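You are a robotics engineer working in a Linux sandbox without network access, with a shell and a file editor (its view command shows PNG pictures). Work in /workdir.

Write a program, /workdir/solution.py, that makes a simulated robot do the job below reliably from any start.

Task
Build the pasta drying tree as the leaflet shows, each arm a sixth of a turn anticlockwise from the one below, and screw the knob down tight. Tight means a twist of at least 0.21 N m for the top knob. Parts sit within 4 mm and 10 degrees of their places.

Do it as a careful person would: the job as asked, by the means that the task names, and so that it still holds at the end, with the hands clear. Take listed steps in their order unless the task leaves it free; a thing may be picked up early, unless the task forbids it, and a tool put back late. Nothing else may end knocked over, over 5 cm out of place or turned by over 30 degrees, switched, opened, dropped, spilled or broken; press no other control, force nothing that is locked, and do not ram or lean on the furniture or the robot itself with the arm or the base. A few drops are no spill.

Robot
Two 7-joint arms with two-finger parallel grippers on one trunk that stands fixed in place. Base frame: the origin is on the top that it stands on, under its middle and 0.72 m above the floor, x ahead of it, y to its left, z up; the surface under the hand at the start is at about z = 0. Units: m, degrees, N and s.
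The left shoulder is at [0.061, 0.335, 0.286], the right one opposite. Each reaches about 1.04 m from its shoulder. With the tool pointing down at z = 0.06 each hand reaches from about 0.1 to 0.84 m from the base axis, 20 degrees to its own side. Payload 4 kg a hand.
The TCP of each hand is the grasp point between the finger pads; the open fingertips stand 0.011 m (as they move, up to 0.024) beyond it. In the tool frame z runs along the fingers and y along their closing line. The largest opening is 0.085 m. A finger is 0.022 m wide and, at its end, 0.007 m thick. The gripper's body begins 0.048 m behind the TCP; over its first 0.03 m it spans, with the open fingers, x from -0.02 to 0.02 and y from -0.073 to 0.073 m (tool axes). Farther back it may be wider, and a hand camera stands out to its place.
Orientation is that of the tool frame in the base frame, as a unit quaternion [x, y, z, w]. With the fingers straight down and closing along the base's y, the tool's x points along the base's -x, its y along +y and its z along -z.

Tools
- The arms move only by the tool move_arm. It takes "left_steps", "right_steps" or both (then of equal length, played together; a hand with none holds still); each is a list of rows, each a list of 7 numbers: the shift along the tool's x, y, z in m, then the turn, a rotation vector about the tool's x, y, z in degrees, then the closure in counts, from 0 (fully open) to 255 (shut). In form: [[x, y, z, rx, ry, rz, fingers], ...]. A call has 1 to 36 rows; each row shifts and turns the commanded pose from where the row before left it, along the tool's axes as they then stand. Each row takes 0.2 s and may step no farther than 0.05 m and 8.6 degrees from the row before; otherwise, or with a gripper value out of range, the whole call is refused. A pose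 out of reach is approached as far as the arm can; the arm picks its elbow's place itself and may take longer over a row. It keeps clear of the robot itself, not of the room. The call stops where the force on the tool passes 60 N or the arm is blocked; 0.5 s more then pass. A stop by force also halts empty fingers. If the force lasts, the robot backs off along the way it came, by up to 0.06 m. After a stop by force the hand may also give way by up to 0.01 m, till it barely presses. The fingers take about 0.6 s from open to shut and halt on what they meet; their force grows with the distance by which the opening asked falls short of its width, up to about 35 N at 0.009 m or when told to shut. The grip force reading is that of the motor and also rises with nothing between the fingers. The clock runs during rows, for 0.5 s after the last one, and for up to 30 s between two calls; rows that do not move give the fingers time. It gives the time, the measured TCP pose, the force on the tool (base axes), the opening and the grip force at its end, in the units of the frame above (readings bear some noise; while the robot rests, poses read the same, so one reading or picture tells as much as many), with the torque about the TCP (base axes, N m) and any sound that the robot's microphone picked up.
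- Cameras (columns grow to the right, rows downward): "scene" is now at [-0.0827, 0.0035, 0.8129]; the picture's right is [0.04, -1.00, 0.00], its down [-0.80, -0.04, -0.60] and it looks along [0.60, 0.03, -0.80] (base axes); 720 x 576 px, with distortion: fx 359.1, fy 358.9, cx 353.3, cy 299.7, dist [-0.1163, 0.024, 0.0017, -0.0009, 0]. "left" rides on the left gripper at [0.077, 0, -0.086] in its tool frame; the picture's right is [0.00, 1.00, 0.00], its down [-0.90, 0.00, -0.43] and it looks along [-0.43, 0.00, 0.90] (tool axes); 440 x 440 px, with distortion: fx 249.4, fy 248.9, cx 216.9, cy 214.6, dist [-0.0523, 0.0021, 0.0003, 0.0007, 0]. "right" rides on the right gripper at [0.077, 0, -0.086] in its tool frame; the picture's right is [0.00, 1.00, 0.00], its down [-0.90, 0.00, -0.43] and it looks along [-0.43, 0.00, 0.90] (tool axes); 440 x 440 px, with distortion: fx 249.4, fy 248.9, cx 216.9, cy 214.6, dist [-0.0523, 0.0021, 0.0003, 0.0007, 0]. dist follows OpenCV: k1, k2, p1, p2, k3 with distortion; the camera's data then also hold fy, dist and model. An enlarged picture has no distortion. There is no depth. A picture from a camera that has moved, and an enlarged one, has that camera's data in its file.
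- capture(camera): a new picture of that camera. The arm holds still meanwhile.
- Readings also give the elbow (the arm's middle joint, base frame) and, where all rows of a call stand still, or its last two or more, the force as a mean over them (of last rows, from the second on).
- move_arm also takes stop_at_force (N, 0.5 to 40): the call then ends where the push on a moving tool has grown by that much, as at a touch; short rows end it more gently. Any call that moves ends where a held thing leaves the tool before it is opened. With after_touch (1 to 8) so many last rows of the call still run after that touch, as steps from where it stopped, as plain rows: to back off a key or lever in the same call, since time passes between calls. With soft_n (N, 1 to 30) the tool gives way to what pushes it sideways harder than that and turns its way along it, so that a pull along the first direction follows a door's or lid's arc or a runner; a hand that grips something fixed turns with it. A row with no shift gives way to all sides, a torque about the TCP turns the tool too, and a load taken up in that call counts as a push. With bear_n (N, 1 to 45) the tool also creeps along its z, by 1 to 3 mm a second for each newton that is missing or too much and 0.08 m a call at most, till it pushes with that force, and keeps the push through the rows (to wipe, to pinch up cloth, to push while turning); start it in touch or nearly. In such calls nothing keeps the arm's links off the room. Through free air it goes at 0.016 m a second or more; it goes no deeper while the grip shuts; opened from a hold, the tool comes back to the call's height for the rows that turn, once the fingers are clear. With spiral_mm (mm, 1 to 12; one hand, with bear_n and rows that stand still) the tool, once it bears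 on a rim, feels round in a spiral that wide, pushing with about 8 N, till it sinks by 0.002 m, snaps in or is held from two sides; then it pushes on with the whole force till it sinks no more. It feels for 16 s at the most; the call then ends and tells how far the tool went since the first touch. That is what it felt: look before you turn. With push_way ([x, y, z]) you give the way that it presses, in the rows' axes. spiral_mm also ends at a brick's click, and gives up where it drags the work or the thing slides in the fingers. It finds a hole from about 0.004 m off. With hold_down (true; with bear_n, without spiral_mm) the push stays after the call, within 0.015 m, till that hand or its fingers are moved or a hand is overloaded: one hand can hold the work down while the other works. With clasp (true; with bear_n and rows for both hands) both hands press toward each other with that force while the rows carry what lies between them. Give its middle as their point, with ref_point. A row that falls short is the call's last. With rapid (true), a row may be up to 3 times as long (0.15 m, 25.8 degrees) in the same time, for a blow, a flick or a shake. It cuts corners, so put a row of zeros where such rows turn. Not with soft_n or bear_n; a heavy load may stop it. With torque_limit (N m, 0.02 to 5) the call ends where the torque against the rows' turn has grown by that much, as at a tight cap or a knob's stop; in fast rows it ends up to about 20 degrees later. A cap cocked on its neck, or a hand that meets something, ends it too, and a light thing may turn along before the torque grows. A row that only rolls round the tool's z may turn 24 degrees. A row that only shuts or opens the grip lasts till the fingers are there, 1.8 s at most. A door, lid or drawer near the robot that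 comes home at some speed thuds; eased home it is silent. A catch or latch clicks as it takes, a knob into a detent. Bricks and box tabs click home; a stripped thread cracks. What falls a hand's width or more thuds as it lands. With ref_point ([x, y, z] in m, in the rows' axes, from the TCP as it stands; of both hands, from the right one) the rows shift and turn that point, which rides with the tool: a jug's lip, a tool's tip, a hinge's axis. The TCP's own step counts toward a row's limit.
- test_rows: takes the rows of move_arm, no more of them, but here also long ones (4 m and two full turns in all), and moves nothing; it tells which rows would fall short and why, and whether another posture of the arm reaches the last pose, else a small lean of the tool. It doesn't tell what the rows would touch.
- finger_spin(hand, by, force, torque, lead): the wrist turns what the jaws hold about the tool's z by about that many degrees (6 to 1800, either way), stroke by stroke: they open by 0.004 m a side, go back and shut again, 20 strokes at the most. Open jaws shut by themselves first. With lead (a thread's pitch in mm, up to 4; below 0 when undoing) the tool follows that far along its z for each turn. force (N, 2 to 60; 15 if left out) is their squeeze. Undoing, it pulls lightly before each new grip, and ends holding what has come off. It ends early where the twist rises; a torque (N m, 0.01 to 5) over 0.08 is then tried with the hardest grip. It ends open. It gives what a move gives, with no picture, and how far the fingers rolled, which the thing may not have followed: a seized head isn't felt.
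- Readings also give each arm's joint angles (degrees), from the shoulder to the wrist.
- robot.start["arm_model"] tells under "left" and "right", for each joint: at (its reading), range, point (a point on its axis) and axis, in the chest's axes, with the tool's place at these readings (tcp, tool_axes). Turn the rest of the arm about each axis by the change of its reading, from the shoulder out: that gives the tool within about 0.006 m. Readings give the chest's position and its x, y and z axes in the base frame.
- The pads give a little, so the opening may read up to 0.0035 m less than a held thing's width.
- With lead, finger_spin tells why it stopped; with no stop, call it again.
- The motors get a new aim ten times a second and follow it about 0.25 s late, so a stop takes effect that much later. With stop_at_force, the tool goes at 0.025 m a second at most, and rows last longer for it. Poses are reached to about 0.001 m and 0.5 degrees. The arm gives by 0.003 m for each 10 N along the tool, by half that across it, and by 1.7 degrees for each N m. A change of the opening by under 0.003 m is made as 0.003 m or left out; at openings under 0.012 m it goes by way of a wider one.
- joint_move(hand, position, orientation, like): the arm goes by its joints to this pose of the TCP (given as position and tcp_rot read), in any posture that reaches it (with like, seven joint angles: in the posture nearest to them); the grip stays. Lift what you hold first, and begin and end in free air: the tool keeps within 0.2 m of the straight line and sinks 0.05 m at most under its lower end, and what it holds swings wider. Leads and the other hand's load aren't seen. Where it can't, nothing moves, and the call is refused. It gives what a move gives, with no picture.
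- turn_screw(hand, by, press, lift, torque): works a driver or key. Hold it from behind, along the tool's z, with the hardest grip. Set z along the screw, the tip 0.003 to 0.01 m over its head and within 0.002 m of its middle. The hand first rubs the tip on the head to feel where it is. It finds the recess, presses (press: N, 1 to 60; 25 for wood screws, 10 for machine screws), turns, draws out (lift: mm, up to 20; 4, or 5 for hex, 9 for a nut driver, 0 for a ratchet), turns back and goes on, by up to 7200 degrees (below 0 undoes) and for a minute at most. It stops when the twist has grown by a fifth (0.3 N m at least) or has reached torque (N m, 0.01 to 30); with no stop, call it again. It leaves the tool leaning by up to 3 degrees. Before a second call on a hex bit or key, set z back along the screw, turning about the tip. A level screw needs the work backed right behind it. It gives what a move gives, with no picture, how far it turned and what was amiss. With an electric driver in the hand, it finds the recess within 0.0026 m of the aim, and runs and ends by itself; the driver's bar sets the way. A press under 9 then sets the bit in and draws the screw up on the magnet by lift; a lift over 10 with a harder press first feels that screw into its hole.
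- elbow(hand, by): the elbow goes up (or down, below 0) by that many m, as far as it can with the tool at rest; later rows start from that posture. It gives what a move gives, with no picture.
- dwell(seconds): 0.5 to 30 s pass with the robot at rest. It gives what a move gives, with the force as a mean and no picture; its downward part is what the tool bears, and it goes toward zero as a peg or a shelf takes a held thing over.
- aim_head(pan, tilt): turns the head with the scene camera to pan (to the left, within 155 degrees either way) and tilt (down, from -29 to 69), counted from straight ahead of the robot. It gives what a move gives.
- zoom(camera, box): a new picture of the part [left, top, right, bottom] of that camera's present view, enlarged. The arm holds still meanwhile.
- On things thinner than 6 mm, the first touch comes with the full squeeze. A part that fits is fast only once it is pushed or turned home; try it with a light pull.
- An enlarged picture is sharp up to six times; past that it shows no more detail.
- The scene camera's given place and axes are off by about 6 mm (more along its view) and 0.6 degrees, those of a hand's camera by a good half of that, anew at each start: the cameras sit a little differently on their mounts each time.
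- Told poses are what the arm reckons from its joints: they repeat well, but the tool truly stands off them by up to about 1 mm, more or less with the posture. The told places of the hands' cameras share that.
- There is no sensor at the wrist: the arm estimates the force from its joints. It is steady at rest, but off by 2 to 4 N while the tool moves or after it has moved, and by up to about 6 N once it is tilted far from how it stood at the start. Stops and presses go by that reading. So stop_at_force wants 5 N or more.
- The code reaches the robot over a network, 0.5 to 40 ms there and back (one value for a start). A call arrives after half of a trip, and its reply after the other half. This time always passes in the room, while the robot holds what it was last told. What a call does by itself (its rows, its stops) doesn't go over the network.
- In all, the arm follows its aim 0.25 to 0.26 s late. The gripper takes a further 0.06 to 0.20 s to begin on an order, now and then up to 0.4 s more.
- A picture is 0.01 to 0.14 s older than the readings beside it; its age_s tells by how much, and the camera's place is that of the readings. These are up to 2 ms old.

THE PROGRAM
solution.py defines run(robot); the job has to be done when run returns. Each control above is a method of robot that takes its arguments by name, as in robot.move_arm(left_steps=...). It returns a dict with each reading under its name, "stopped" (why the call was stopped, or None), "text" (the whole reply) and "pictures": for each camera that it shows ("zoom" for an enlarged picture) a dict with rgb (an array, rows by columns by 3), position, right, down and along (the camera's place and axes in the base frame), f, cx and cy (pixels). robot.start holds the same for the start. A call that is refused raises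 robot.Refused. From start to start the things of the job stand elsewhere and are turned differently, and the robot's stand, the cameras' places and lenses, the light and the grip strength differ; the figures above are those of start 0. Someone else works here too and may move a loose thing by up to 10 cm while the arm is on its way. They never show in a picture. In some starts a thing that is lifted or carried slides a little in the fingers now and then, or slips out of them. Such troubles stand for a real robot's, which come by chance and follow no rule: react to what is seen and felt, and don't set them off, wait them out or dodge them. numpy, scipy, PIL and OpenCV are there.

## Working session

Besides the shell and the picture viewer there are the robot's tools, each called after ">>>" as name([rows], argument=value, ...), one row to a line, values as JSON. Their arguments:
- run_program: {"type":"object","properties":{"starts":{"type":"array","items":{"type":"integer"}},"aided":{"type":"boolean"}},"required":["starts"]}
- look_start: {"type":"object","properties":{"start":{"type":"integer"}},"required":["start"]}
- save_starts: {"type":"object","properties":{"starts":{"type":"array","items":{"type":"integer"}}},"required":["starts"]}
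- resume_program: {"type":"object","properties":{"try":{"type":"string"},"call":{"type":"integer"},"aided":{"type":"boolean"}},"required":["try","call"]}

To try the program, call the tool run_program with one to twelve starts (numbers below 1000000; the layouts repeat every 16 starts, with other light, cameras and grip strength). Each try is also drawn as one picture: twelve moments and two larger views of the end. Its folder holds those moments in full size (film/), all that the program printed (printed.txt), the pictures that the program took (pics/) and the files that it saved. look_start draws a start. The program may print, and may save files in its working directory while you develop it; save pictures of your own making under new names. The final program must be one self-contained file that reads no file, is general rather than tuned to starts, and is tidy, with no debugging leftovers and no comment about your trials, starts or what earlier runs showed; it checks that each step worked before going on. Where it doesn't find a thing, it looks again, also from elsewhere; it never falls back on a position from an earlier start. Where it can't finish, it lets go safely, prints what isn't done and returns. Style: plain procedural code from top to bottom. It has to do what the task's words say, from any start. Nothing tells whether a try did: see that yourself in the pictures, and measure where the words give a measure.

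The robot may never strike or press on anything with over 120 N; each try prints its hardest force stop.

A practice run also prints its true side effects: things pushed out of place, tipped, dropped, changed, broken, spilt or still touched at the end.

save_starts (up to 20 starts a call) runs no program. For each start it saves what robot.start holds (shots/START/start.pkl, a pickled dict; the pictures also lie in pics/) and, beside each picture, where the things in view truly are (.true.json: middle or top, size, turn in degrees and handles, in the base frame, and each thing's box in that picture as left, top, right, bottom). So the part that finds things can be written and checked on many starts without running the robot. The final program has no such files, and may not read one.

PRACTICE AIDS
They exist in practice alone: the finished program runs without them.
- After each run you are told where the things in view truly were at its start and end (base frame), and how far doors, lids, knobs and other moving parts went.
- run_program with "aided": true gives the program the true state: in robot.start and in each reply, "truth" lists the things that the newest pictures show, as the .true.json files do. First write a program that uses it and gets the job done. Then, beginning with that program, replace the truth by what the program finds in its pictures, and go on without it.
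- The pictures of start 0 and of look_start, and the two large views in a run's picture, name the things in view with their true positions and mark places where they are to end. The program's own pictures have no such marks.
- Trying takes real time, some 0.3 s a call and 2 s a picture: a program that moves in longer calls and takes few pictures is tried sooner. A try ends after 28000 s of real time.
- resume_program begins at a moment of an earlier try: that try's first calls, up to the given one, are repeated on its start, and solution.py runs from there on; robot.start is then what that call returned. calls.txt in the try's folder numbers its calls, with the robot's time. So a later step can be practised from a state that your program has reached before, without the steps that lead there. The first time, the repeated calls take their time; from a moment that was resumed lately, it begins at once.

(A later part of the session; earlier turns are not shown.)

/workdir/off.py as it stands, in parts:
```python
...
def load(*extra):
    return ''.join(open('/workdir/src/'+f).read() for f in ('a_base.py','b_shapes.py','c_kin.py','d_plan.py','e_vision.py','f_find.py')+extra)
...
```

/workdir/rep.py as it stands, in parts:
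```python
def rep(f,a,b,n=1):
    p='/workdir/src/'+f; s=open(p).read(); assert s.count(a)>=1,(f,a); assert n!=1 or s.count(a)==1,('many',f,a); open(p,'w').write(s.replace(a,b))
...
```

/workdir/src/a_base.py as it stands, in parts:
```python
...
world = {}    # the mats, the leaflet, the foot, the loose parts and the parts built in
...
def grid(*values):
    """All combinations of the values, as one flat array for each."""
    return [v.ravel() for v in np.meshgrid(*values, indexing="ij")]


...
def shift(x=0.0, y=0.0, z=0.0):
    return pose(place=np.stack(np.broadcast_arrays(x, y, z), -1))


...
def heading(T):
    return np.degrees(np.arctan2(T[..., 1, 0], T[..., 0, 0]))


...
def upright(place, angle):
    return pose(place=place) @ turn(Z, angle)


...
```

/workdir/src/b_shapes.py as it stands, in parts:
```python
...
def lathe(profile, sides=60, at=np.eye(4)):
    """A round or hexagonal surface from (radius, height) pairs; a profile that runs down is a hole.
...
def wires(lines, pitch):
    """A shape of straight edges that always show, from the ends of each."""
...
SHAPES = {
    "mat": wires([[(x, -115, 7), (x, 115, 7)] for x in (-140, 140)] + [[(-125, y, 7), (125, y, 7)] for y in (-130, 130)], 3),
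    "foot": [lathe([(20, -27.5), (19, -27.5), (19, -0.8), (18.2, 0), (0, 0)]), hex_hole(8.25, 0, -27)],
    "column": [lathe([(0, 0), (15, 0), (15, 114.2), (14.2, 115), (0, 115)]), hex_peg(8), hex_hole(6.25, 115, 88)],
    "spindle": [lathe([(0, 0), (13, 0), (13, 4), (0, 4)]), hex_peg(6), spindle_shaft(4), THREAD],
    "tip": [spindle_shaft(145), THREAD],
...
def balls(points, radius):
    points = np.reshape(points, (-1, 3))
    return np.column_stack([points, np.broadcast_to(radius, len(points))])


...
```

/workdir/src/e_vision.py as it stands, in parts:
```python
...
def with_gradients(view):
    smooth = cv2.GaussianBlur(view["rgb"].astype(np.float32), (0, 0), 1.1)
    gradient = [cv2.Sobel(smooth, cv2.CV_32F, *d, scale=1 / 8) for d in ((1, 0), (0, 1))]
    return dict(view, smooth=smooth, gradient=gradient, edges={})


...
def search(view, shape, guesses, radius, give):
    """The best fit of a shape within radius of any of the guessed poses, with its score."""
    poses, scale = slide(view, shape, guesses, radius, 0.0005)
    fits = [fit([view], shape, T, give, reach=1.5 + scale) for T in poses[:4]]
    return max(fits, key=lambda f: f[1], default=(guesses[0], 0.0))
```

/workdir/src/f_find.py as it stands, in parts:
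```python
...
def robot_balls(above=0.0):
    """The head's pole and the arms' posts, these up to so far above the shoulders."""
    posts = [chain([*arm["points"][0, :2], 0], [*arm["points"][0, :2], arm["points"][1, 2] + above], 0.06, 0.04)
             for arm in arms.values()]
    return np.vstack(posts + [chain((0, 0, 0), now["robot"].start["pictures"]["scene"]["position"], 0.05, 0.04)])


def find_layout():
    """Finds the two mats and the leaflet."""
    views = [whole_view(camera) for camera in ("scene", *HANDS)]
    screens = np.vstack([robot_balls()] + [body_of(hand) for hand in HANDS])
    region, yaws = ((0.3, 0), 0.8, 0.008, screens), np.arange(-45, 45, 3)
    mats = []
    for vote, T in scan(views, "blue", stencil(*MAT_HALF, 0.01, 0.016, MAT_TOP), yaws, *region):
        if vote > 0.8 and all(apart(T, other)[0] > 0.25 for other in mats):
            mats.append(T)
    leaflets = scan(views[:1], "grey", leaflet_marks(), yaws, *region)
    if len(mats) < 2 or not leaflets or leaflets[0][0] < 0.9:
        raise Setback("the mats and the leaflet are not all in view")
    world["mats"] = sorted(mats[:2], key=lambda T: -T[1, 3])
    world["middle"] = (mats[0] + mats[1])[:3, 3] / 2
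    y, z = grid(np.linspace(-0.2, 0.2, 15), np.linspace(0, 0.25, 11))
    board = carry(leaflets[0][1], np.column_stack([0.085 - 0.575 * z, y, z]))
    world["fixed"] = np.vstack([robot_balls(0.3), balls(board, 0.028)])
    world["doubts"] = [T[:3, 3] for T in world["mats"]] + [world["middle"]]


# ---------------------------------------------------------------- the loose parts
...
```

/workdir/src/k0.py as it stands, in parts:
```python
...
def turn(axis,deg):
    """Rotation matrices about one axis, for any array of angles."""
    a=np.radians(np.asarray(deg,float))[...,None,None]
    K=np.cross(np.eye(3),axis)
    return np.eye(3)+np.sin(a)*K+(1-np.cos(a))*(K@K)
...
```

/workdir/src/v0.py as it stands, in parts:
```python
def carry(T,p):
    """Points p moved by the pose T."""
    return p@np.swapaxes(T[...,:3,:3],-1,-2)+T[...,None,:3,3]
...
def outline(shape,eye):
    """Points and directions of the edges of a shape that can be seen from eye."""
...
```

```bash
cd /workdir && cat src/e_vision.py src/h_top.py
```

```text
# ---------------------------------------------------------------- pictures

def sample(image, pixels, outside=0):
    return cv2.remap(image, pixels.astype(np.float32), None, cv2.INTER_LINEAR, borderValue=(outside,) * 3)


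def with_gradients(view):
    smooth = cv2.GaussianBlur(view["rgb"].astype(np.float32), (0, 0), 1.1)
    gradient = [cv2.Sobel(smooth, cv2.CV_32F, *d, scale=1 / 8) for d in ((1, 0), (0, 1))]
    return dict(view, smooth=smooth, gradient=gradient, edges={})


def make_view(picture, hand=None):
    """A picture with its gradients, its camera's corrected pose and the hands that may hide things."""
    axes = np.array([picture["right"], picture["down"], picture["along"]]).T
    told = pose(Rotation.from_matrix(axes).as_matrix(), picture["position"])
    return with_gradients(dict(rgb=picture["rgb"], hand=hand, told=told, pose=told @ arms[hand]["mount"] if hand else told,
                               f=picture["f"], centre=np.array([picture["cx"], picture["cy"]]),
                               hands=[(tool(h), opening(h)) for h in HANDS]))


def halved(view):
    """A view at half its size, in which faint and soft edges stand out better."""
    rgb = cv2.resize(view["rgb"], None, fx=0.5, fy=0.5, interpolation=cv2.INTER_AREA)
    return with_gradients(dict(view, rgb=rgb, f=view["f"] / 2, centre=view["centre"] / 2 - 0.25))


def project(view, points):
    c = carry(inv(view["pose"]), points)
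    return c[..., :2] / np.maximum(c[..., 2:], 1e-3) * view["f"] + view["centre"]


def zoom(camera, box):
    picture = note(now["robot"].zoom(camera=camera, box=[int(v) for v in box]))["pictures"]["zoom"]
    return make_view(picture, camera if camera in HANDS else None)


def close_up(hand, point, radius):
    """An enlarged picture from a hand's camera of all within radius of a point."""
    lens = now["robot"].start["pictures"][hand]
    size = lens["rgb"].shape[0]
    c = carry(inv(tool(hand) @ CAMERA @ arms[hand]["mount"]), point[None])[0]
    slope = c[:2] / max(c[2], 0.02)
    middle = slope * (1 + lens["dist"][0] * min(slope @ slope, 2)) * lens["f"] + [lens["cx"], lens["cy"]]
    half = np.clip(lens["f"] * radius / max(c[2], 0.02), size / 12, size / 2 - 1)
    middle = np.clip(middle, half, size - half)
    return zoom(hand, [*(middle - half), *(middle + half)])


def unhidden(view, points):
    """Which points are inside the picture and not behind a hand."""
    pixels = project(view, points)
    seen = ((pixels > 3) & (pixels < np.array(view["rgb"].shape[1::-1]) - 4)).all(1)
    for T, gap in view["hands"]:
        middle, half, radius = (v[:10] for v in hand_boxes(gap))
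        eye = carry(inv(T), view["pose"][None, :3, 3])[0]
        ray = (carry(inv(T), points) - eye)[:, None] + 1e-9
        size = half + radius[:, None] + 0.0007
        one, two = (middle - size - eye) / ray, (middle + size - eye) / ray
        enter, leave = np.minimum(one, two).max(2), np.maximum(one, two).min(2)
        seen &= ~((enter < leave) & (enter < 1) & (enter > 0.1)).any(1)
    return seen


# ---------------------------------------------------------------- fitting shapes to edges

def outline(view, shape, T, most=500):
    """Points and directions, in the part's frame, of the edges that a view shows of a shape at T."""
    eye = (inv(T) @ view["pose"])[:3, 3]
    points, ways, one, two = np.concatenate([s["edges"] for s in shape], 1)
    sight = eye - points
    front, also = np.einsum("ij,ij->i", sight, one) > 0, np.einsum("ij,ij->i", sight, two) > 0
    keep = np.flatnonzero((front != also) | (front & (np.einsum("ij,ij->i", one, two) < 0.92)))
    keep = keep[unhidden(view, carry(T, points[keep]))]
    keep = keep[np.linspace(0, len(keep) - 1, min(len(keep), most)).astype(int)]
    rays = points[keep, None] + unit(sight[keep])[:, None] * np.linspace(0.018, 0.22, 20)[:, None] ** 2
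    keep = keep[~inside(shape, rays).any(1)]
    return points[keep], ways[keep]


def edge_normals(view, T, points, ways):
    pixels = project(view, carry(T, points))
    return pixels, unit(project(view, carry(T, points + 1e-4 * ways)) - pixels)[:, ::-1] * [1, -1]


def nearest_edges(view, pixels, normals, reach):
    """How far across each model edge the likeliest edge of the picture lies, and how clear it is."""
    steps = np.arange(-np.ceil(2 * reach) - 2, np.ceil(2 * reach) + 3)
    gx, gy = (sample(g, pixels[:, None] + steps[:, None] * normals[:, None]) for g in view["gradient"])
    nx, ny = normals.T[:, :, None, None]
    across = norm(gx * nx + gy * ny, axis=2)
    clean = np.maximum(across - norm(gx * ny - gy * nx, axis=2), 0)[:, 1:-1]
    before, here, after = across[:, :-2], across[:, 1:-1], across[:, 2:]
    strength = np.where((here > before) & (here >= after), clean ** 2 / (clean ** 2 + 2.0 ** 2), 0)
    offset = steps[1:-1] + 0.5 * (before - after) / np.minimum(before - 2 * here + after, -1e-6)
    best = (strength * np.exp(-0.5 * (steps[1:-1] / reach) ** 2)).argmax(1)
    rows = np.arange(len(pixels))
    return offset[rows, best] * (strength[rows, best] > 0), strength[rows, best]


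def fit(views, shape, T, give, prior=None, reach=4.0, resting=()):
    """Refines a pose until the shape's edges lie on the pictures' edges; gives it with a score up to 1.

    give: how far the pose may stray from prior, across and along its axis (m), in tilt and spin (degrees).
    resting: points of the part that keep their height.
    """
    prior = T if prior is None else prior
    across, along, tilt, spin = give
    stiffness = np.diag(1 / np.array([across, across, along, *np.radians([tilt, tilt, spin])]) ** 2)
    for point in resting:
        lift = np.concatenate([prior[2, :3], np.cross(point, prior[2, :3])]) / 0.0002
        stiffness += np.outer(lift, lift)
    score = 0.0
    for width in [*np.geomspace(reach, 1.2, 6), 1.2, 1.2]:
        off = inv(prior) @ T
        H = stiffness.copy()
        g = -stiffness @ np.concatenate([off[:3, 3], Rotation.from_matrix(off[:3, :3]).as_rotvec()])
        hits = []
        for view in views:
            points, ways = outline(view, shape, T)
            if len(points) < 12:
                continue
            pixels, normals = edge_normals(view, T, points, ways)
            offset, strength = nearest_edges(view, pixels, normals, width)
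            M = inv(view["pose"]) @ T
            c = carry(M, points)
            slope = np.column_stack([normals, -(normals * c[:, :2]).sum(1) / c[:, 2]]) * view["f"] / c[:, 2:]
            slope = slope @ M[:3, :3]
            J = np.hstack([slope, np.cross(points, slope)])
            weight = strength / (1 + (2 * offset / width) ** 2) / width ** 2
            H += J.T @ (J * weight[:, None])
            g += J.T @ (weight * offset)
            hits.append(strength * np.exp(-0.5 * offset ** 2))
        if not hits:
            return T, 0.0
        T = T @ nudge(np.linalg.solve(H, g))
        score = np.concatenate(hits).mean()
    return T, score


def edge_maps(view, scale):
    """How clear an edge of each of eight directions is at each pixel of the picture made smaller."""
    if scale not in view["edges"]:
        small = cv2.resize(view["rgb"].astype(np.float32), None, fx=1 / scale, fy=1 / scale, interpolation=cv2.INTER_AREA)
        small = cv2.GaussianBlur(small, (0, 0), 0.8)
        gx, gy = (cv2.Sobel(small, cv2.CV_32F, *d, scale=1 / 8) for d in ((1, 0), (0, 1)))
        across = np.array([norm(gx * np.cos(a) + gy * np.sin(a), axis=2) for a in np.arange(8) * np.pi / 8])
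        clean = np.maximum(across - 1.5 * np.roll(across, 4, 0), 0)
        view["edges"][scale] = np.array([cv2.GaussianBlur(c / (c + 4), (0, 0), 0.7) for c in clean], np.float32)
    return view["edges"][scale]


def slide(view, shape, guesses, radius, grain):
    """Slides each guessed pose across a view by up to radius; gives them best first, and their grain in pixels."""
    depth = carry(inv(view["pose"]), guesses[:1, :3, 3])[0, 2]
    scale = int(np.clip(round(grain * view["f"] / max(depth, 0.02)), 1, 4))
    maps = edge_maps(view, scale)
    span = int(min(radius * view["f"] / max(depth, 0.02) / scale, 120)) + 1
    maps = np.pad(maps, ((0, 0), (span, span), (span, span)))
    ranked = []
    for T in guesses:
        points, ways = outline(view, shape, T, 220)
        if len(points) < 12:
            continue
        pixels, normals = edge_normals(view, T, points, ways)
        bins = np.round(np.arctan2(normals[:, 1], normals[:, 0]) * 8 / np.pi).astype(int) % 8
        votes = np.zeros((2 * span + 1, 2 * span + 1), np.float32)
        for b, (u, v) in zip(bins, ((pixels + 0.5) / scale).astype(int)):
            votes += maps[b, v:v + 2 * span + 1, u:u + 2 * span + 1]
        v, u = np.unravel_index(votes.argmax(), votes.shape)
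        distance = carry(inv(view["pose"]) @ T, points)[:, 2].mean()
        way = view["pose"][:3, :2] @ [u - span, v - span] * scale * distance / view["f"]
        ranked.append((votes.max() / (len(points) + 10), pose(place=way) @ T))
    return [T for _, T in sorted(ranked, key=lambda r: -r[0])], scale


def search(view, shape, guesses, radius, give):
    """The best fit of a shape within radius of any of the guessed poses, with its score."""
    poses, scale = slide(view, shape, guesses, radius, 0.0005)
    fits = [fit([view], shape, T, give, reach=1.5 + scale) for T in poses[:4]]
    return max(fits, key=lambda f: f[1], default=(guesses[0], 0.0))


# ---------------------------------------------------------------- the knob

def spin_knob(hand, by, torque):
    """Turns the knob with the fingers, clockwise by that many degrees; tells whether the torque was reached."""
    reply = note(now["robot"].finger_spin(hand=hand, by=by, force=15, torque=torque, lead=1 if by > 0 else -1))
    arms[hand].update(aim=None, asked=opening(hand), load=None)
    return "rose to the torque" in (reply["stopped"] or "")


def see_knob(hand):
    """The knob's pose on the spindle, as a hand over it sees it."""
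    found = look_on_tree(hand, "knob", world["built"][-1]["pose"], np.array([0, 0.003, 0.006]))
    if found is None:
        confirm_last()
        raise Setback("the knob can't be made out from above")
    return found


def grip_knob():
    """Takes hold of the knob on the spindle from above; tells with which hand."""
    knob, grip = world["built"][-1], GRIPS["knob"][0]
    tools = knob["pose"] @ grips(grip, knob["pose"])[0][:len(ALL_ROUND)]
    paths = paths_of(tools @ ABOVE_KNOB, tools)
    plans = {hand: options(hand, paths, OPEN, obstacles(knob), 0.001, start=joints(hand)) for hand in HANDS}
    hand = min(HANDS, key=lambda h: plans[h][1].min())
    q, cost = plans[hand]
    if not np.isfinite(cost.min()):
        raise Setback("no hand reaches the knob")
    set_fingers(hand, OPEN)
    travel(hand, paths[cost.argmin(), 0], q[cost.argmin()])
    found = upright(see_knob(hand)[:3, 3], heading(knob["pose"]))
    set_fingers(hand, grip[0] + SLACKS[0])
    close_on(hand, "knob", found, grip, found @ inv(knob["pose"]) @ tools[cost.argmin()])
    return hand


def leave_knob(hand):
    arms[hand]["load"] = None
    set_fingers(hand, OPEN)
    glide(hand, tool(hand) @ ABOVE_KNOB, step=0.02)


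def screw_knob():
    """Screws the knob down till the twist is well over what is asked, and sees that it is down."""
    cocked = False
    for _ in range(3):
        hand = next((h for h in HANDS if arms[h]["load"]), None) or grip_knob()
        if cocked:
            spin_knob(hand, -540, 0.4)
        tight = any(spin_knob(hand, 1080, 0.25) for _ in range(4))
        if tight:
            spin_knob(hand, 90, 0.31)
        leave_knob(hand)
        cocked = tight and see_knob(hand)[2, 3] - world["built"][-1]["pose"][2, 3] > 0.003
        if tight and not cocked:
            world["tight"] = True
            return
    raise Setback("the knob does not screw down tight")


def arm_offsets():
    """How far each drying arm that shows from above is turned from its place."""
    view = whole_view(hover(world["built"][-1]["pose"][:3, 3], 0.13))
    offsets = []
    for part in world["built"][3:-1:2]:
        guesses = part["pose"] @ turn(Z, np.arange(-15, 16, 1.5))
        T, score = search(view, SHAPES["arm"][2:], guesses, 0.002, (0.001, 0.002, 0.5, 10))
        if score > 0.5 and unhidden(view, carry(T, np.outer([0.06, 0.11, 0.16], X))).all():
            offsets.append(wrap(heading(T) - heading(part["pose"])))
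    return offsets


def true_up():
    """Tightening takes up the play of the hexagons; this turns the tree back to the middle of it."""
    for _ in range(3):
        offsets = arm_offsets()
        off = (max(offsets) + min(offsets)) / 2 if len(offsets) > 1 else 0
        if not 2.5 < abs(off) < 15:
            return
        hand = grip_knob()
        rows = [[0, 0, 0, 0, 0, float(off) / 8, counts(SHUT)]] * 8
        note(now["robot"].move_arm(**{hand + "_steps": rows}, torque_limit=0.1))
        arms[hand]["aim"] = None
        leave_knob(hand)


# ---------------------------------------------------------------- the job

def get_bearings():
    """Calibrates the hands' cameras and finds the layout, from other places if need be."""
    for tries_left in range(3, -1, -1):
        try:
            for hand in HANDS:
                calibrate(hand)
            return find_layout()
        except Setback:
            if not tries_left:
                raise
            for hand, outward in zip(HANDS, (0.07, -0.07)):
                glide(hand, shift(y=outward, z=0.03) @ tool(hand) @ turn(Z, 25))


def find_tree():
    """Finds out whether the foot still stands where it did."""
    place = world["built"][0]["pose"][:3, 3]
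    if len(world["built"]) == 1:
        world["built"].clear()
        return doubt(place)
    view = whole_view(hover(place * [1, 1, 0], 0.45))
    colour, marks, yaws, least = LOOKS[0][:4]
    for vote, mark in scan([view], colour, marks, yaws, place, 0.15, 0.0025, robot_balls())[:1]:
        if vote > least and norm(mark[:2, 3] - place[:2]) > 0.008:
            move_tree(shift(*(mark[:2, 3] - place[:2])))


def take_stock():
    """Finds out what the hands still hold, and where all the other parts are."""
    for hand in HANDS:
        if arms[hand]["load"]:
            set_fingers(hand, SHUT)
            arms[hand]["load"]["gap"] = opening(hand)
            if not holds(hand):
                arms[hand]["load"] = None
                doubt(tool(hand)[:3, 3])
        get_clear(hand)
    if world.pop("tree in doubt", False):
        find_tree()
    survey()
    if not world["built"]:
        raise Setback("the foot is not to be found")


def empty_hands():
    for hand in HANDS:
        if arms[hand]["load"] and holds(hand):
            put_down(hand)


def persist(step):
    """Tries a step till it works, taking stock after each setback."""
    for setbacks in range(9):
        world["setbacks"] = setbacks
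        try:
            if setbacks or not world["built"]:
                take_stock()
            if setbacks in (4, 7):
                empty_hands()
                survey()
            return step()
        except Setback as setback:
            print(f"Setback: {setback}.")
            last = setback
    raise last


def clear_away():
    """Lays down what the hands hold and takes them away from the tree."""
    for hand in HANDS:
        try:
            get_clear(hand)
            if arms[hand]["load"]:
                put_down(hand)
            if world["built"]:
                tree = np.vstack([bulk(part["kind"], part["pose"]) for part in world["built"]])
                make_way(hand, tree + [0, 0, 0, 0.04])
        except Setback as setback:
            print(f"The {hand} hand stays where it is: {setback}.")


def run(robot):
    now["robot"] = robot
    note(robot.start)
    learn_arms(robot.start)
    world.update(loose=[], built=[], misses=[], doubts=[], setbacks=0, tight=False)
    try:
        get_bearings()
        while not world["tight"]:
            persist(add_next_part if len(world["built"]) <= len(STEPS) else screw_knob)
        persist(true_up)
        print("The tree is built and its knob is tight.")
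    except Setback as setback:
        left = [kind for kind, _ in STEPS[max(len(world["built"]) - 1, 0):]]
        print(f"Not done, because {setback}. Still to fit: {', '.join(left) or 'nothing'}. "
              f"The knob is {'' if world['tight'] else 'not '}tight.")
    if "fixed" in world:
        clear_away()
```

```bash
cd /workdir && cat src/dev.py src/dev2.py src/dev3.py off.py build.sh tb.sh rep.py lv2.py; ls runs | tail -40; ls tmp | head -80
```

```text
# ======== development aids
import pickle, time, copy, os
np.set_printoptions(precision=4, suppress=True, linewidth=200, legacy='1.25')
LOG = []; STATES = {}; CALLS = []
class Proxy:
    def __init__(s, robot, first=0):
        s.robot = robot; s.start = robot.start; s.Refused = robot.Refused; now['calls'] = first
    def __getattr__(s, name):
        def call(**k):
            STATES[now['calls']] = pickle.dumps((world, arms, s.start if not STATES else None))
            try: r = getattr(s.robot, name)(**k)
            except s.Refused as e:
                trace('refused', name, str(e)[:100]); CALLS.append((None, name, k, str(e))); raise
            now['calls'] += 1
            if r.get('truth'): now['truth'] = r['truth']
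            CALLS.append((now['calls'], name, k, {a: b for a, b in r.items() if a != 'pictures'}))
            for l in r.get('text', '').split('\n'):
                if any(w in l.lower() for w in ('sound', 'thud', 'heard', 'click', 'crack', 'microphone')): trace('SOUND', l[:150], [x for x in r if 'sound' in x])
            if r.get('stopped') and 'as much as was asked' not in r['stopped']: trace('STOP', name, r['stopped'][:150])
            return r
        return call
def resume(robot):
    """Restores the state of an earlier try if this run was resumed from one."""
    if robot.start['time'] < 0.2 or not os.path.exists('/workdir/resume.txt'): return None
    run, call = open('/workdir/resume.txt').read().split()
    S = pickle.load(open(f'/workdir/runs/{run}/states.pkl', 'rb'))
    w, a, _ = pickle.loads(S[int(call)]); world.update(w); arms.update(a)
    p = Proxy(robot, int(call)); p.start = pickle.loads(S[min(S)])[2]
    now['robot'] = p; note(robot.start)
    if 'readings' not in now: now['readings'] = p.move_arm(left_steps=[[0] * 6 + [counts(arms['left']['asked'])]])
    return p
_zoom = zoom
def zoom(camera, box):
    v = _zoom(camera, box); v['id'] = len(LOG)
    LOG.append({k: v[k] for k in ('rgb', 'hand', 'told', 'pose', 'f', 'centre', 'hands')}); LOG[-1].update(fits=[], time=now['readings']['time'], truth=now.get('truth'), call=now.get('calls'))
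    return v
def kind_of(shape):
    return next((k for k, s in SHAPES.items() if s is shape), None)
_search = search
def search(v, shape, guesses, radius, give):
    T, s = _search(v, shape, guesses, radius, give)
    if 'id' in v: LOG[v['id']]['fits'].append(dict(kind=kind_of(shape), T=T, score=s, guesses=guesses, radius=radius, give=give))
    return T, s
def say(hand, tag=''):
    r = now['readings']
    extra = [l for l in r['text'].split('\n') if l and not l.startswith(('left_', 'right_', 'chest', 'head', 'time', 'left joints', 'right joints'))]
    print(f"  [{now.get('calls')}] {r['time']}", tag, hand, r[hand + '_position'], 'F', r[hand + '_force'], 'M', r[hand + '_torque'], 'gap', r[hand + '_finger_gap'], r['stopped'] or '', extra or '')
def lean(T): return np.degrees(np.arccos(np.clip(T[..., 2, 2], -1, 1)))
def show(T):
    return '%s lean %.1f head %.1f' % ((T[:3, 3] * 1000).round(1), lean(T), heading(T))
def save():
    pickle.dump(LOG, open('log.pkl', 'wb')); pickle.dump(STATES, open('states.pkl', 'wb')); pickle.dump(CALLS, open('calls.pkl', 'wb'))

# ======== development wrappers
import traceback
def trace(*a): TRACE.write(' '.join(str(x) for x in (f"[{now.get('calls')} {now['readings']['time']:.0f}]",)+a)+'\n'); TRACE.flush()
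TRACE=open('trace.txt','w')
def wrapfn(name,after):
    f=globals()[name]
    def g(*a,**k):
        try: r=f(*a,**k)
        except Setback as e:
            if not getattr(e,'told',0): trace('!!',name,e); e.told=1
            raise
        t=after(r,*a,**k)
        if t: trace(name,t)
        return r
    globals()[name]=g
def _ident(r,view,c,radius):
    LOG[view['id']]['fits'].append(dict(kind=r[1],T=r[2],score=r[0])); LOG[view['id']].update(cands=c,radius=radius,mats=list(world['mats']),built=copy.deepcopy(world['built']),wood=world['wood'])
    return '#%d %.2f %s %s'%(view['id'],r[0],r[1],show(r[2]) if r[1] else '')
wrapfn('identify',_ident)
wrapfn('hover',lambda r,spot,*a,**k:'%s %s'%(r,spot.round(2)))
wrapfn('close_on',lambda r,h,k,p,g,t:'%s %s grip %d gap %.4f toolz %s F %s'%(h,k,[x is g for x in GRIPS[k]].index(True),opening(h),t[:3,2].round(2),now['readings'][h+'_force']))
wrapfn('check_load',lambda r,h,v=None:'#%d %s %.2f %s'%(len(LOG)-1,h,r,show(inv(arms[h]['load']['held']))))
wrapfn('sight_seat',lambda r,h,k,g:'#%d %s tip %.2f moved %s aim %.1f'%(len(LOG)-1,k,LOG[-1]['fits'][0]['score'],show(inv(g)@r[0]),heading(r[1])-heading(r[0])))
wrapfn('lower',lambda r,h,a:'%s rest %.1f gap %.4f F %s %s'%(h,r*1000,opening(h),now['readings'][h+'_force'],(now['readings']['stopped'] or '')[:60]))
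wrapfn('look_on_tree',lambda r,h,k,a,hs:'#%d %s %.2f %s'%(len(LOG)-1,k,max(f['score'] for f in LOG[-1]['fits']),None if r is None else show(inv(a)@r)))
wrapfn('spin_knob',lambda r,h,by,tq:'%s %s %s'%(by,tq,[l for l in now['readings']['text'].split('\n') if l.startswith(('fingers','stopped','strokes'))]))
wrapfn('arm_offsets',lambda r:'#%d %s'%(len(LOG)-1,np.round(r,1)))
wrapfn('add_next_part',lambda r:'=== %d %s cpu %d'%(len(world['built'])-1,world['built'][-1]['kind'],time.process_time()))
for n in ('put_down','confirm_last','find_tree','hand_over','survey'): wrapfn(n,lambda r,*a:'done')
for n in ('pick','travel','fit_part','screw_knob','settle'): wrapfn(n,lambda r,*a:None)
_run=run
def run(robot):
    try:
        if resume(robot):
            try:
                world.update(tight=world.get('tight',False)); take_stock()
                while not world['tight']: persist(add_next_part if len(world['built'])<=len(STEPS) else screw_knob)
                persist(true_up)
            except Setback as e: print('Not done',e)
            clear_away()
        else: _run(Proxy(robot))
    except Exception: print(traceback.format_exc()[-900:])
    finally: save()

# ======== fault injection
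import random
FAULT=dict(drops=0)
_swing=swing
def swing(hand,a,b):
    _swing(hand,a,b)
    rnd=FAULT['rnd']; load=arms[hand]['load']
    if load and not arms[OTHER[hand]]['load'] and load['kind']!='column' and FAULT['drops']<6 and rnd.random()<{'arm':.07,'ring':.1,'spindle':.15,'knob':.2}[load['kind']]:
        FAULT['drops']+=1; trace('INJECT drop',load['kind'],(tool(hand)[:3,3]-world['middle']).round(2))
        set_fingers(hand,opening(hand)+.012); set_fingers(hand,SHUT)
        raise Setback('injected slip')
_add=add_next_part
def add_next_part():
    rnd=FAULT['rnd']; n=len(world['built'])
    if n in FAULT['moves']:
        FAULT['moves'].remove(n); a=rnd.uniform(0,6.28); d=rnd.uniform(.04,.08) if n==1 else rnd.uniform(.025,.04)
        move_tree(shift(d*np.cos(a),d*np.sin(a))); trace('INJECT tree',n,round(d*np.cos(a),3),round(d*np.sin(a),3))
    return _add()
_run3=run
def run(robot):
    rnd=FAULT['rnd']=random.Random(int(robot.start['pictures']['scene']['rgb'].sum()))
    FAULT['moves']=[1]+([rnd.choice([2,3,4,5,8,9])] if rnd.random()<.6 else [])
    _run3(robot)
# offline helpers
import pickle,json,glob,sys,types
def load(*extra):
    return ''.join(open('/workdir/src/'+f).read() for f in ('a_base.py','b_shapes.py','c_kin.py','d_plan.py','e_vision.py','f_find.py')+extra)
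def start_of(n): return pickle.load(open(f'/workdir/shots/{n}/start.pkl','rb'))
def at_call(g,run,call):
    """restore program state into namespace g just before call+1"""
    C=pickle.load(open(f'/workdir/runs/{run}/calls.pkl','rb')); S=pickle.load(open(f'/workdir/runs/{run}/states.pkl','rb'))
    st=pickle.loads(S[min(S)])[2]; w,a,_=pickle.loads(S[call]); g['world'].clear(); g['world'].update(w); g['arms'].update(a)
    r=[c[3] for c in C if c[0] and c[0]<=call and 'left_position' in c[3]]
    g['now']['readings']=r[-1] if r else st
    g['now']['robot']=types.SimpleNamespace(start=st)
    return C,st
def calls(run,a,b,hand=None):
    for c in pickle.load(open(f'/workdir/runs/{run}/calls.pkl','rb')):
        if c[0] and a<=c[0]<=b:
            h=hand or c[2].get('hand') or c[2].get('camera') or ('left' if 'left_steps' in c[2] else 'right')
            r=c[3]; print(c[0],c[1],h,r.get('time',''),r.get(h+'_position',''),r.get(h+'_finger_gap',''),r.get(h+'_force',''),(r.get('stopped') or '')[:70])
#!/bin/bash
cd /workdir; cat src/a_base.py src/b_shapes.py src/c_kin.py src/d_plan.py src/e_vision.py src/f_find.py src/g_job.py src/h_top.py "$@" > solution.py
#!/bin/bash
# tb.sh RUN before after : trace round setbacks
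grep -n -B${2:-3} -A${3:-3} -E '!!|STOP|SOUND|refused' runs/$1/trace.txt | cut -d: -f2- | sed -E 's/^[0-9]+-//' | cut -c1-170
def rep(f,a,b,n=1):
    p='/workdir/src/'+f; s=open(p).read(); assert s.count(a)>=1,(f,a); assert n!=1 or s.count(a)==1,('many',f,a); open(p,'w').write(s.replace(a,b))
def repdef(f,name,new):
    import re
    p='/workdir/src/'+f; s=open(p).read(); m=re.search(r'^def %s\(.*?(?=^\S|\Z)'%name,s,re.S|re.M); assert m,name
    old=m.group(0); tail=old[len(old.rstrip('\n')):]
    open(p,'w').write(s[:m.start()]+new.strip('\n')+tail+s[m.end():])
# lv2.py cols scale run:id ... ; draws fits (kind None -> given kind by @kind)
import sys,pickle
from lv import *
ims=[];lab=[];C={}
for a in sys.argv[3:]:
    a,_,kd=a.partition('@'); r,i=a.split(':')
    if r not in C: C[r]=pickle.load(open(f'runs/{r}/log.pkl','rb'))
    l=C[r][int(i)]; im=l['rgb'].copy(); t=a[4:]
    for k,f in enumerate(l['fits']):
        kk=f['kind'] or kd
        if kk and kk!='-' and kd!='-' and f['T'] is not None: draw(l,kk,f['T'],im,[(255,0,0),(0,255,0),(255,0,255)][k%3]); t+=' %s %.2f'%(kk[:3],f['score'])
    ims.append(im); lab.append(t)
mont(ims,int(sys.argv[1]),'tmp/a.png',float(sys.argv[2]),lab)
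016_start1
016_start12
016_start13
016_start6
017_start17
017_start22
017_start28
017_start29
018_start32
018_start33
018_start38
018_start45
019_start34
019_start35
019_start36
019_start37
019_start38
019_start39
019_start44
019_start45
020_start48
020_start50
020_start52
020_start56
021_start35
021_start41
021_start42
021_start43
021_start44
021_start46
021_start47
021_start56
022_start35
022_start41
022_start42
022_start56
023_start43
023_start44
023_start46
023_start47
a.png
b.png
b2.py
b_dark.py
b_id.py
b_meet.py
b_way.py
bench.py
c1.py
c2.py
c3.py
c4.py
carry.pkl
carry_cases.py
f1.py
f2.py
f3.py
h1.py
id.py
id2.py
id3.py
id4.py
id5.py
id6.py
id7.py
ident_res.pkl
lay.py
m.py
mk_dark.py
mk_id.py
o.txt
p1.py
q1.py
rows.pkl
s1.py
s2.py
sc0.png
sc1.png
sc2.png
sc3.png
src_020
t.py
t1.py
t2.py
t3.py
```

```bash
cd /workdir && ls -la runs/*/log.pkl | awk '{print $5,$9}' | tail -40; ls runs/022_start35 runs/023_start47; cat tmp/t3.py | head -30; cat lv.py; python3 -c "
import json,glob
print(open(glob.glob('shots/0/**/*scene*.true.json',recursive=True)[0]).read()[:2500])"
```

```text
26272523 runs/005_start0/log.pkl
5838471 runs/006_start0/log.pkl
5 runs/007_start0/log.pkl
7016259 runs/008_start0/log.pkl
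7595706 runs/010_start0/log.pkl
32723471 runs/013_start0/log.pkl
5 runs/014_start0/log.pkl
12107112 runs/015_start0/log.pkl
12106977 runs/015_start1/log.pkl
12106977 runs/015_start2/log.pkl
12107037 runs/015_start3/log.pkl
12106977 runs/015_start4/log.pkl
12107037 runs/015_start5/log.pkl
12106977 runs/015_start6/log.pkl
12107037 runs/015_start7/log.pkl
20711000 runs/016_start1/log.pkl
21898887 runs/016_start12/log.pkl
28347880 runs/016_start13/log.pkl
23083854 runs/016_start6/log.pkl
5906258 runs/021_start35/log.pkl
5906258 runs/021_start41/log.pkl
5906258 runs/021_start42/log.pkl
5906258 runs/021_start43/log.pkl
5906258 runs/021_start44/log.pkl
5906258 runs/021_start46/log.pkl
5906258 runs/021_start47/log.pkl
5906258 runs/021_start56/log.pkl
35967827 runs/023_start47/log.pkl
runs/022_start35:
calls.pkl
calls.txt
film.png
printed.txt
solution.py
states.pkl
trace.txt

runs/023_start47:
calls.pkl
calls.txt
film.png
log.pkl
printed.txt
solution.py
states.pkl
trace.txt
import sys,re; sys.path.insert(0,'/workdir')
from off import *
exec(load('g_job.py','dev.py','e4.py')); exec(open('/workdir/fake.py').read())
robot=Fake(start_of(0)); setup(robot); world['loose']=[]
world['built'].append(dict(kind='arm',pose=upright((.594,.147,.179),-80)))
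L=pickle.load(open('runs/010_start0/log.pkl','rb')); held=inv(L[12]['hands'][0][0])@L[12]['fits'][0]['T']
things=obstacles()
for l in open('runs/012_start0/printed.txt').read().split('\n')[:24]:
    a,b=[np.array(x.split(),float) for x in re.findall(r'\[(.*?)\]',l)]
    T,pl=forward('left',np.linspace(a,b,30)); cap=(T@held@shift(x=.16))[:,:3,3]
    def bs(P): return round(norm(P-np.linspace(P[0],P[-1],len(P)),axis=1).max(),2),round(min(P[0,2],P[-1,2])-P[:,2].min(),3)
    print(l.split()[-1] if 'REF' in l else 'ok     ','cap',bs(cap),'minz',cap[:,2].min().round(2),'hand',hand_room(T,.028,things).min().round(3),'load',hand_room(T,.028,things,bulk('arm',held)).min().round(3),'link',link_room('left',pl,things).min().round(3),'lean0',lean(T[0]@held).round(),'max change',np.degrees(np.arccos(np.clip(T[:,2,:3]@T[0,2,:3],-1,1))).max().round())
print()
rows=[([np.array(x.split(),float) for x in re.findall(r'\[(.*?)\]',l)],'REF' in l,l.split()[-3]) for l in open('runs/012_start0/printed.txt').read().split('\n')[:20]]
ang=lambda u,v: np.degrees(np.arccos(np.clip((u*v).sum(-1),-1,1)))
for (a,b),ref,t in rows:
    T,pl=forward('left',np.linspace(a,b,41)); R=Rotation.from_matrix(T[:,:3,:3]); d=(R[0].inv()*R[-1]).as_rotvec()
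    S=R[0]*Rotation.from_rotvec(np.linspace(0,1,41)[:,None]*d)
    up=T[:,2,:3]; tz=T[:,:3,2]
    print('REF' if ref else 'ok ',t,'exp %.1f'%(abs(b-a).max()/20+.7),'slerp dev %.0f'%np.degrees((S.inv()*R).magnitude()).max(),'rot %.0f'%np.degrees(norm(d)),'up end %.0f max %.0f'%(ang(up[0],up[-1]),ang(up,up[0]).max()),'min of both %.0f'%np.minimum(ang(up,up[0]),ang(up,up[-1])).max(),'tool tilt',ang(tz,-Z)[[0,20,40]].round(), ang(tz,-Z).max().round(),'z',T[[0,20,40],2,3].round(2))
# view logged pictures with fits: lv.py run cols scale ids...
import sys,pickle
src=''.join(open('src/'+f).read() for f in ('a_base.py','b_shapes.py','c_kin.py','d_plan.py','e_vision.py','f_find.py')); exec(src)
from lm import mont
def restore(l):
    return with_gradients(l)
def draw(v,kind,T,im,col=(255,0,0)):
    p,t=outline(v,SHAPES[kind],T,350)
    for u in project(v,carry(T,p)): cv2.circle(im,tuple(np.round(u*16).astype(int)),11,col,-1,cv2.LINE_AA,4)
if __name__=='__main__':
    L=pickle.load(open(sys.argv[1]+'/log.pkl','rb'))
    ids=[]
    for a in sys.argv[4:]:
        ids+=list(range(int(a.split(':')[0]),min(len(L),int(a.split(':')[1])))) if ':' in a else [int(a)%len(L)]
    ids=ids or range(len(L)); ims=[];lab=[]
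    for i in ids:
        im=L[i]['rgb'].copy(); t=str(i)
        for k,f in enumerate(L[i]['fits']):
            if f['kind'] and (len(L[i]['fits'])<4 or f['score']>0.4): draw(L[i],f['kind'],f['T'],im,[(255,0,0),(0,255,0),(255,0,255)][k%3]); t+=' %s %.2f'%(f['kind'][:3],f['score'])
        ims.append(im); lab.append(t)
    mont(ims,int(sys.argv[2]),'tmp/a.png',float(sys.argv[3]),lab)
{"time_s": 0.0, "things": [{"name": "pasta tree foot", "centre": [0.594, 0.147, 0.027], "size": [0.16, 0.16, 0.053], "yaw": 100.0, "tilt": 0, "foot_top_z": [0.0, 0.053], "box": [288, 253, 343, 300]}, {"name": "wooden column", "centre": [0.504, 0.311, 0.023], "size": [0.03, 0.03, 0.141], "yaw": 90.0, "tilt": 90, "foot_top_z": [0.007, 0.039], "box": [243, 274, 263, 320]}, {"name": "hex spindle", "centre": [0.5, 0.38, 0.022], "size": [0.026, 0.026, 0.201], "yaw": 90.0, "tilt": 90, "foot_top_z": [0.009, 0.035], "box": [219, 268, 241, 328]}, {"name": "drying arm", "centre": [0.599, -0.334, 0.007], "size": [0.174, 0.028, 0.014], "yaw": 1.0, "tilt": 0, "foot_top_z": [0.0, 0.014], "box": [474, 257, 491, 306]}, {"name": "spacer ring", "centre": [0.623, 0.541, 0.012], "size": [0.025, 0.025, 0.014], "yaw": -74.0, "tilt": 30, "foot_top_z": [-0.002, 0.026], "box": [185, 260, 194, 269]}, {"name": "drying arm", "centre": [0.515, -0.255, 0.015], "size": [0.174, 0.028, 0.014], "yaw": -3.0, "tilt": 0, "foot_top_z": [0.008, 0.022], "box": [454, 275, 467, 329]}, {"name": "spacer ring", "centre": [0.564, 0.53, 0.015], "size": [0.025, 0.025, 0.014], "yaw": 104.0, "tilt": 0, "foot_top_z": [0.008, 0.022], "box": [181, 274, 191, 284]}, {"name": "drying arm", "centre": [0.551, -0.214, 0.015], "size": [0.174, 0.028, 0.014], "yaw": 177.0, "tilt": 0, "foot_top_z": [0.008, 0.022], "box": [436, 266, 447, 316]}, {"name":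 "spacer ring", "centre": [0.621, 0.424, 0.015], "size": [0.025, 0.025, 0.014], "yaw": 35.0, "tilt": 0, "foot_top_z": [0.008, 0.022], "box": [221, 260, 230, 270]}, {"name": "drying arm", "centre": [0.52, -0.169, 0.015], "size": [0.174, 0.028, 0.014], "yaw": -3.0, "tilt": 0, "foot_top_z": [0.008, 0.022], "box": [423, 273, 433, 326]}, {"name": "spacer ring", "centre": [0.374, 0.413, 0.015], "size": [0.025, 0.025, 0.014], "yaw": 180.0, "tilt": 0, "foot_top_z": [0.008, 0.022], "box": [200, 331, 212, 342]}, {"name": "drying arm", "centre": [0.556, -0.128, 0.015], "size": [0.174, 0.028, 0.014], "yaw": 177.0, "tilt": 0, "foot_top_z": [0.008, 0.022], "box": [407, 269, 414, 314]}, {"name": "spacer ring", "centre": [0.544, 0.467, 0.015], "size": [0.025, 0.025, 0.014], "yaw": -136.0, "tilt": 0, "foot_top_z": [0.008, 0.022], "box": [199, 280, 210, 289]}, {"name": "drying arm", "centre": [0.525, -0.083, 0.015], "size": [0.174, 0.028, 0.014], "yaw": -3.0, "tilt": 0, "foot_top_z": [0.008, 0.022], "box": [390, 271, 401, 324]}, {"name": "top knob", "centre": [0.627, 0.487, 0.027], "size":
```

```bash
cd /workdir && cp -r src tmp/src_023 && python3 - <<'E'
from rep import *
rep('b_shapes.py','''    "foot": [lathe([(20, -27.5)''','''    "leaflet": wires([[(96.5, -210, 2), (96.5, 210, 2)]] + [[(96.5, y, 2), (-55, y, 265)] for y in (-210, 210)], 4),
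    "foot": [lathe([(20, -27.5)''')
rep('f_find.py','''def find_layout():''','''def note_leaflet(T, margin):
    """Notes where the leaflet stands; its board, the head's pole and the arms' posts are to be kept clear of."""
    y, z = grid(np.linspace(-0.2, 0.2, 15), np.linspace(0, 0.25, 11))
    board = carry(T, np.column_stack([0.071 + margin - 0.575 * z, y, z]))
    world.update(leaflet=T, fixed=np.vstack([robot_balls(0.3), balls(board, 0.028)]))


def find_layout():''')
rep('f_find.py','''    y, z = grid(np.linspace(-0.2, 0.2, 15), np.linspace(0, 0.25, 11))
    board = carry(leaflets[0][1], np.column_stack([0.085 - 0.575 * z, y, z]))
    world["fixed"] = np.vstack([robot_balls(0.3), balls(board, 0.028)])
    world["doubts"] = [T[:3, 3] for T in world["mats"]] + [world["middle"]]
''','''    world["doubts"] = [T[:3, 3] for T in world["mats"]] + [world["middle"]]
    note_leaflet(leaflets[0][1], 0.014)
''')
E
cat > tmp/lf.py <<'E'
import sys; sys.path.insert(0,'/workdir')
from off import *
exec(load('g_job.py','h_top.py'))
np.set_printoptions(precision=3,suppress=True,linewidth=200)
for run in ['016_start1','016_start12','016_start13','016_start6','023_start47']:
    n=int(run.split('start')[1])%16
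    L=pickle.load(open(f'runs/{run}/log.pkl','rb'))
    if n==15 and 'truth' in L[10] and L[10]['truth']:
        tr=[t for l in L if l['truth'] for t in l['truth'] if 'leaflet' in t['name']][0]
    else:
        tr=[t for t in json.load(open(glob.glob(f'shots/{n}/**/*scene*.true.json',recursive=True)[0]))['things'] if 'leaflet' in t['name']][0]
    T0=upright([*tr['centre'][:2],0],tr['yaw']-90)
    print(run,tr['centre'],tr['yaw'])
    rng=np.random.default_rng(0)
    for i,l in enumerate(L):
        if l['hand'] and l['f']<500:
            v=with_gradients(l)
            k=len(outline(v,SHAPES['leaflet'],T0)[0])
            if k<30: continue
            out=[]
            for t in range(3):
                G=T0@shift(*rng.uniform(-1,1,2)*[.014,.025])@turn(Z,rng.uniform(-2,2))
                T,s=search(v,SHAPES['leaflet'],G@turn(Z,[0,-2,2,-4,4]),0.035,(0.02,0.0003,0.02,3))
                e=inv(T0)@T; out.append('%.2f x%5.1f y%5.1f a%4.1f'%(s,e[0,3]*1e3,e[1,3]*1e3,heading(e)))
            print(' ',i,k,' | '.join(out))
E
python3 tmp/lf.py
```

```text
Traceback (most recent call last):
  File "/workdir/tmp/lf.py", line 11, in <module>
    tr=[t for t in json.load(open(glob.glob(f'shots/{n}/**/*scene*.true.json',recursive=True)[0]))['things'] if 'leaflet' in t['name']][0]
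       ~~~~~~~~~~~~~~~~~~~~~~~~~~~~~~~~~~~~~~~~~~~~~~~~~~~~~~~~~~~~~~~~~~~~~~~~~~~~~~~~~~~~~~~~~~~~~~~~~~~~~~~~~~~~~~~~~~~~~~~~~~~~~~~~^^^
IndexError: list index out of range
```

```bash
cd /workdir && python3 -c "
import json,glob
for t in json.load(open(glob.glob('shots/1/**/*scene*.true.json',recursive=True)[0]))['things'][-6:]: print(t)"
```

```text
{'name': 'spacer ring', 'centre': [0.601, 0.536, 0.007], 'size': [0.025, 0.025, 0.014], 'yaw': -172.0, 'tilt': 0, 'foot_top_z': [0.0, 0.014], 'box': [169, 249, 180, 259]}
{'name': 'drying arm', 'centre': [0.639, -0.135, 0.013], 'size': [0.174, 0.028, 0.014], 'yaw': 58.0, 'tilt': 2, 'foot_top_z': [0.002, 0.023], 'box': [401, 242, 461, 277]}
{'name': 'spacer ring', 'centre': [0.33, 0.472, 0.013], 'size': [0.025, 0.025, 0.014], 'yaw': 48.0, 'tilt': 36, 'foot_top_z': [-0.003, 0.029], 'box': [154, 337, 167, 349]}
{'name': 'drying arm', 'centre': [0.482, -0.141, 0.015], 'size': [0.174, 0.028, 0.014], 'yaw': 10.0, 'tilt': 0, 'foot_top_z': [0.008, 0.022], 'box': [424, 277, 448, 341]}
{'name': 'top knob', 'centre': [0.572, 0.471, 0.027], 'size': [0.032, 0.032, 0.038], 'yaw': -90.0, 'tilt': 0, 'foot_top_z': [0.008, 0.046], 'box': [184, 249, 199, 267]}
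{'name': 'arm board', 'centre': [0.488, -0.226, 0.004], 'size': [0.26, 0.28, 0.008], 'yaw': 87.0, 'tilt': 0, 'foot_top_z': [0.0, 0.008], 'box': [411, 260, 529, 371]}
```

```bash
cd /workdir && python3 -c "
import json,glob
for n in (0,1,15):
  for f in glob.glob(f'shots/{n}/**/*.true.json',recursive=True):
    print(f,[ (t['name'],t['centre'],t['size'],t['yaw']) for t in json.load(open(f))['things'] if not any(w in t['name'] for w in ('ring','drying','knob','column','spindle'))])"; ls tmp/*.py | tr '\n' ' '; grep -l "96.5" *.py tmp/*.py
```

```text
shots/0/pics/000_scene.true.json [('pasta tree foot', [0.594, 0.147, 0.027], [0.16, 0.16, 0.053], 100.0), ('pasta tree leaflet', [0.207, 0.01, 0.133], [0.42, 0.193, 0.265], 103.0)]
shots/0/pics/000_right.true.json [('pasta tree foot', [0.594, 0.147, 0.027], [0.16, 0.16, 0.053], 100.0), ('pasta tree leaflet', [0.207, 0.01, 0.133], [0.42, 0.193, 0.265], 103.0)]
shots/0/pics/000_left.true.json [('pasta tree foot', [0.594, 0.147, 0.027], [0.16, 0.16, 0.053], 100.0), ('pasta tree leaflet', [0.207, 0.01, 0.133], [0.42, 0.193, 0.265], 103.0)]
shots/1/pics/000_scene.true.json [('pasta tree foot', [0.45, 0.075, 0.027], [0.16, 0.16, 0.053], 90.0), ('arm board', [0.488, -0.226, 0.004], [0.26, 0.28, 0.008], 87.0)]
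shots/1/pics/000_right.true.json [('pasta tree foot', [0.45, 0.075, 0.027], [0.16, 0.16, 0.053], 90.0), ('arm board', [0.488, -0.226, 0.004], [0.26, 0.28, 0.008], 87.0)]
shots/1/pics/000_left.true.json [('pasta tree foot', [0.45, 0.075, 0.027], [0.16, 0.16, 0.053], 90.0), ('arm board', [0.488, -0.226, 0.004], [0.26, 0.28, 0.008], 87.0)]
shots/15/pics/000_scene.true.json [('pasta tree foot', [0.456, 0.115, 0.027], [0.16, 0.16, 0.053], 86.0), ('pasta tree leaflet', [0.183, 0.005, 0.133], [0.42, 0.193, 0.265], 92.0)]
shots/15/pics/000_right.true.json [('pasta tree foot', [0.456, 0.115, 0.027], [0.16, 0.16, 0.053], 86.0), ('pasta tree leaflet', [0.183, 0.005, 0.133], [0.42, 0.193, 0.265], 92.0)]
shots/15/pics/000_left.true.json [('pasta tree foot', [0.456, 0.115, 0.027], [0.16, 0.16, 0.053], 86.0), ('pasta tree leaflet', [0.183, 0.005, 0.133], [0.42, 0.193, 0.265], 92.0)]
tmp/b2.py tmp/b_dark.py tmp/b_id.py tmp/b_meet.py tmp/b_way.py tmp/bench.py tmp/c1.py tmp/c2.py tmp/c3.py tmp/c4.py tmp/carry_cases.py tmp/f1.py tmp/f2.py tmp/f3.py tmp/h1.py tmp/id.py tmp/id2.py tmp/id3.py tmp/id4.py tmp/id5.py tmp/id6.py tmp/id7.py tmp/lay.py tmp/lf.py tmp/m.py tmp/mk_dark.py tmp/mk_id.py tmp/p1.py tmp/q1.py tmp/s1.py tmp/s2.py tmp/t.py tmp/t1.py tmp/t2.py tmp/t3.py tmp/t.py
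```

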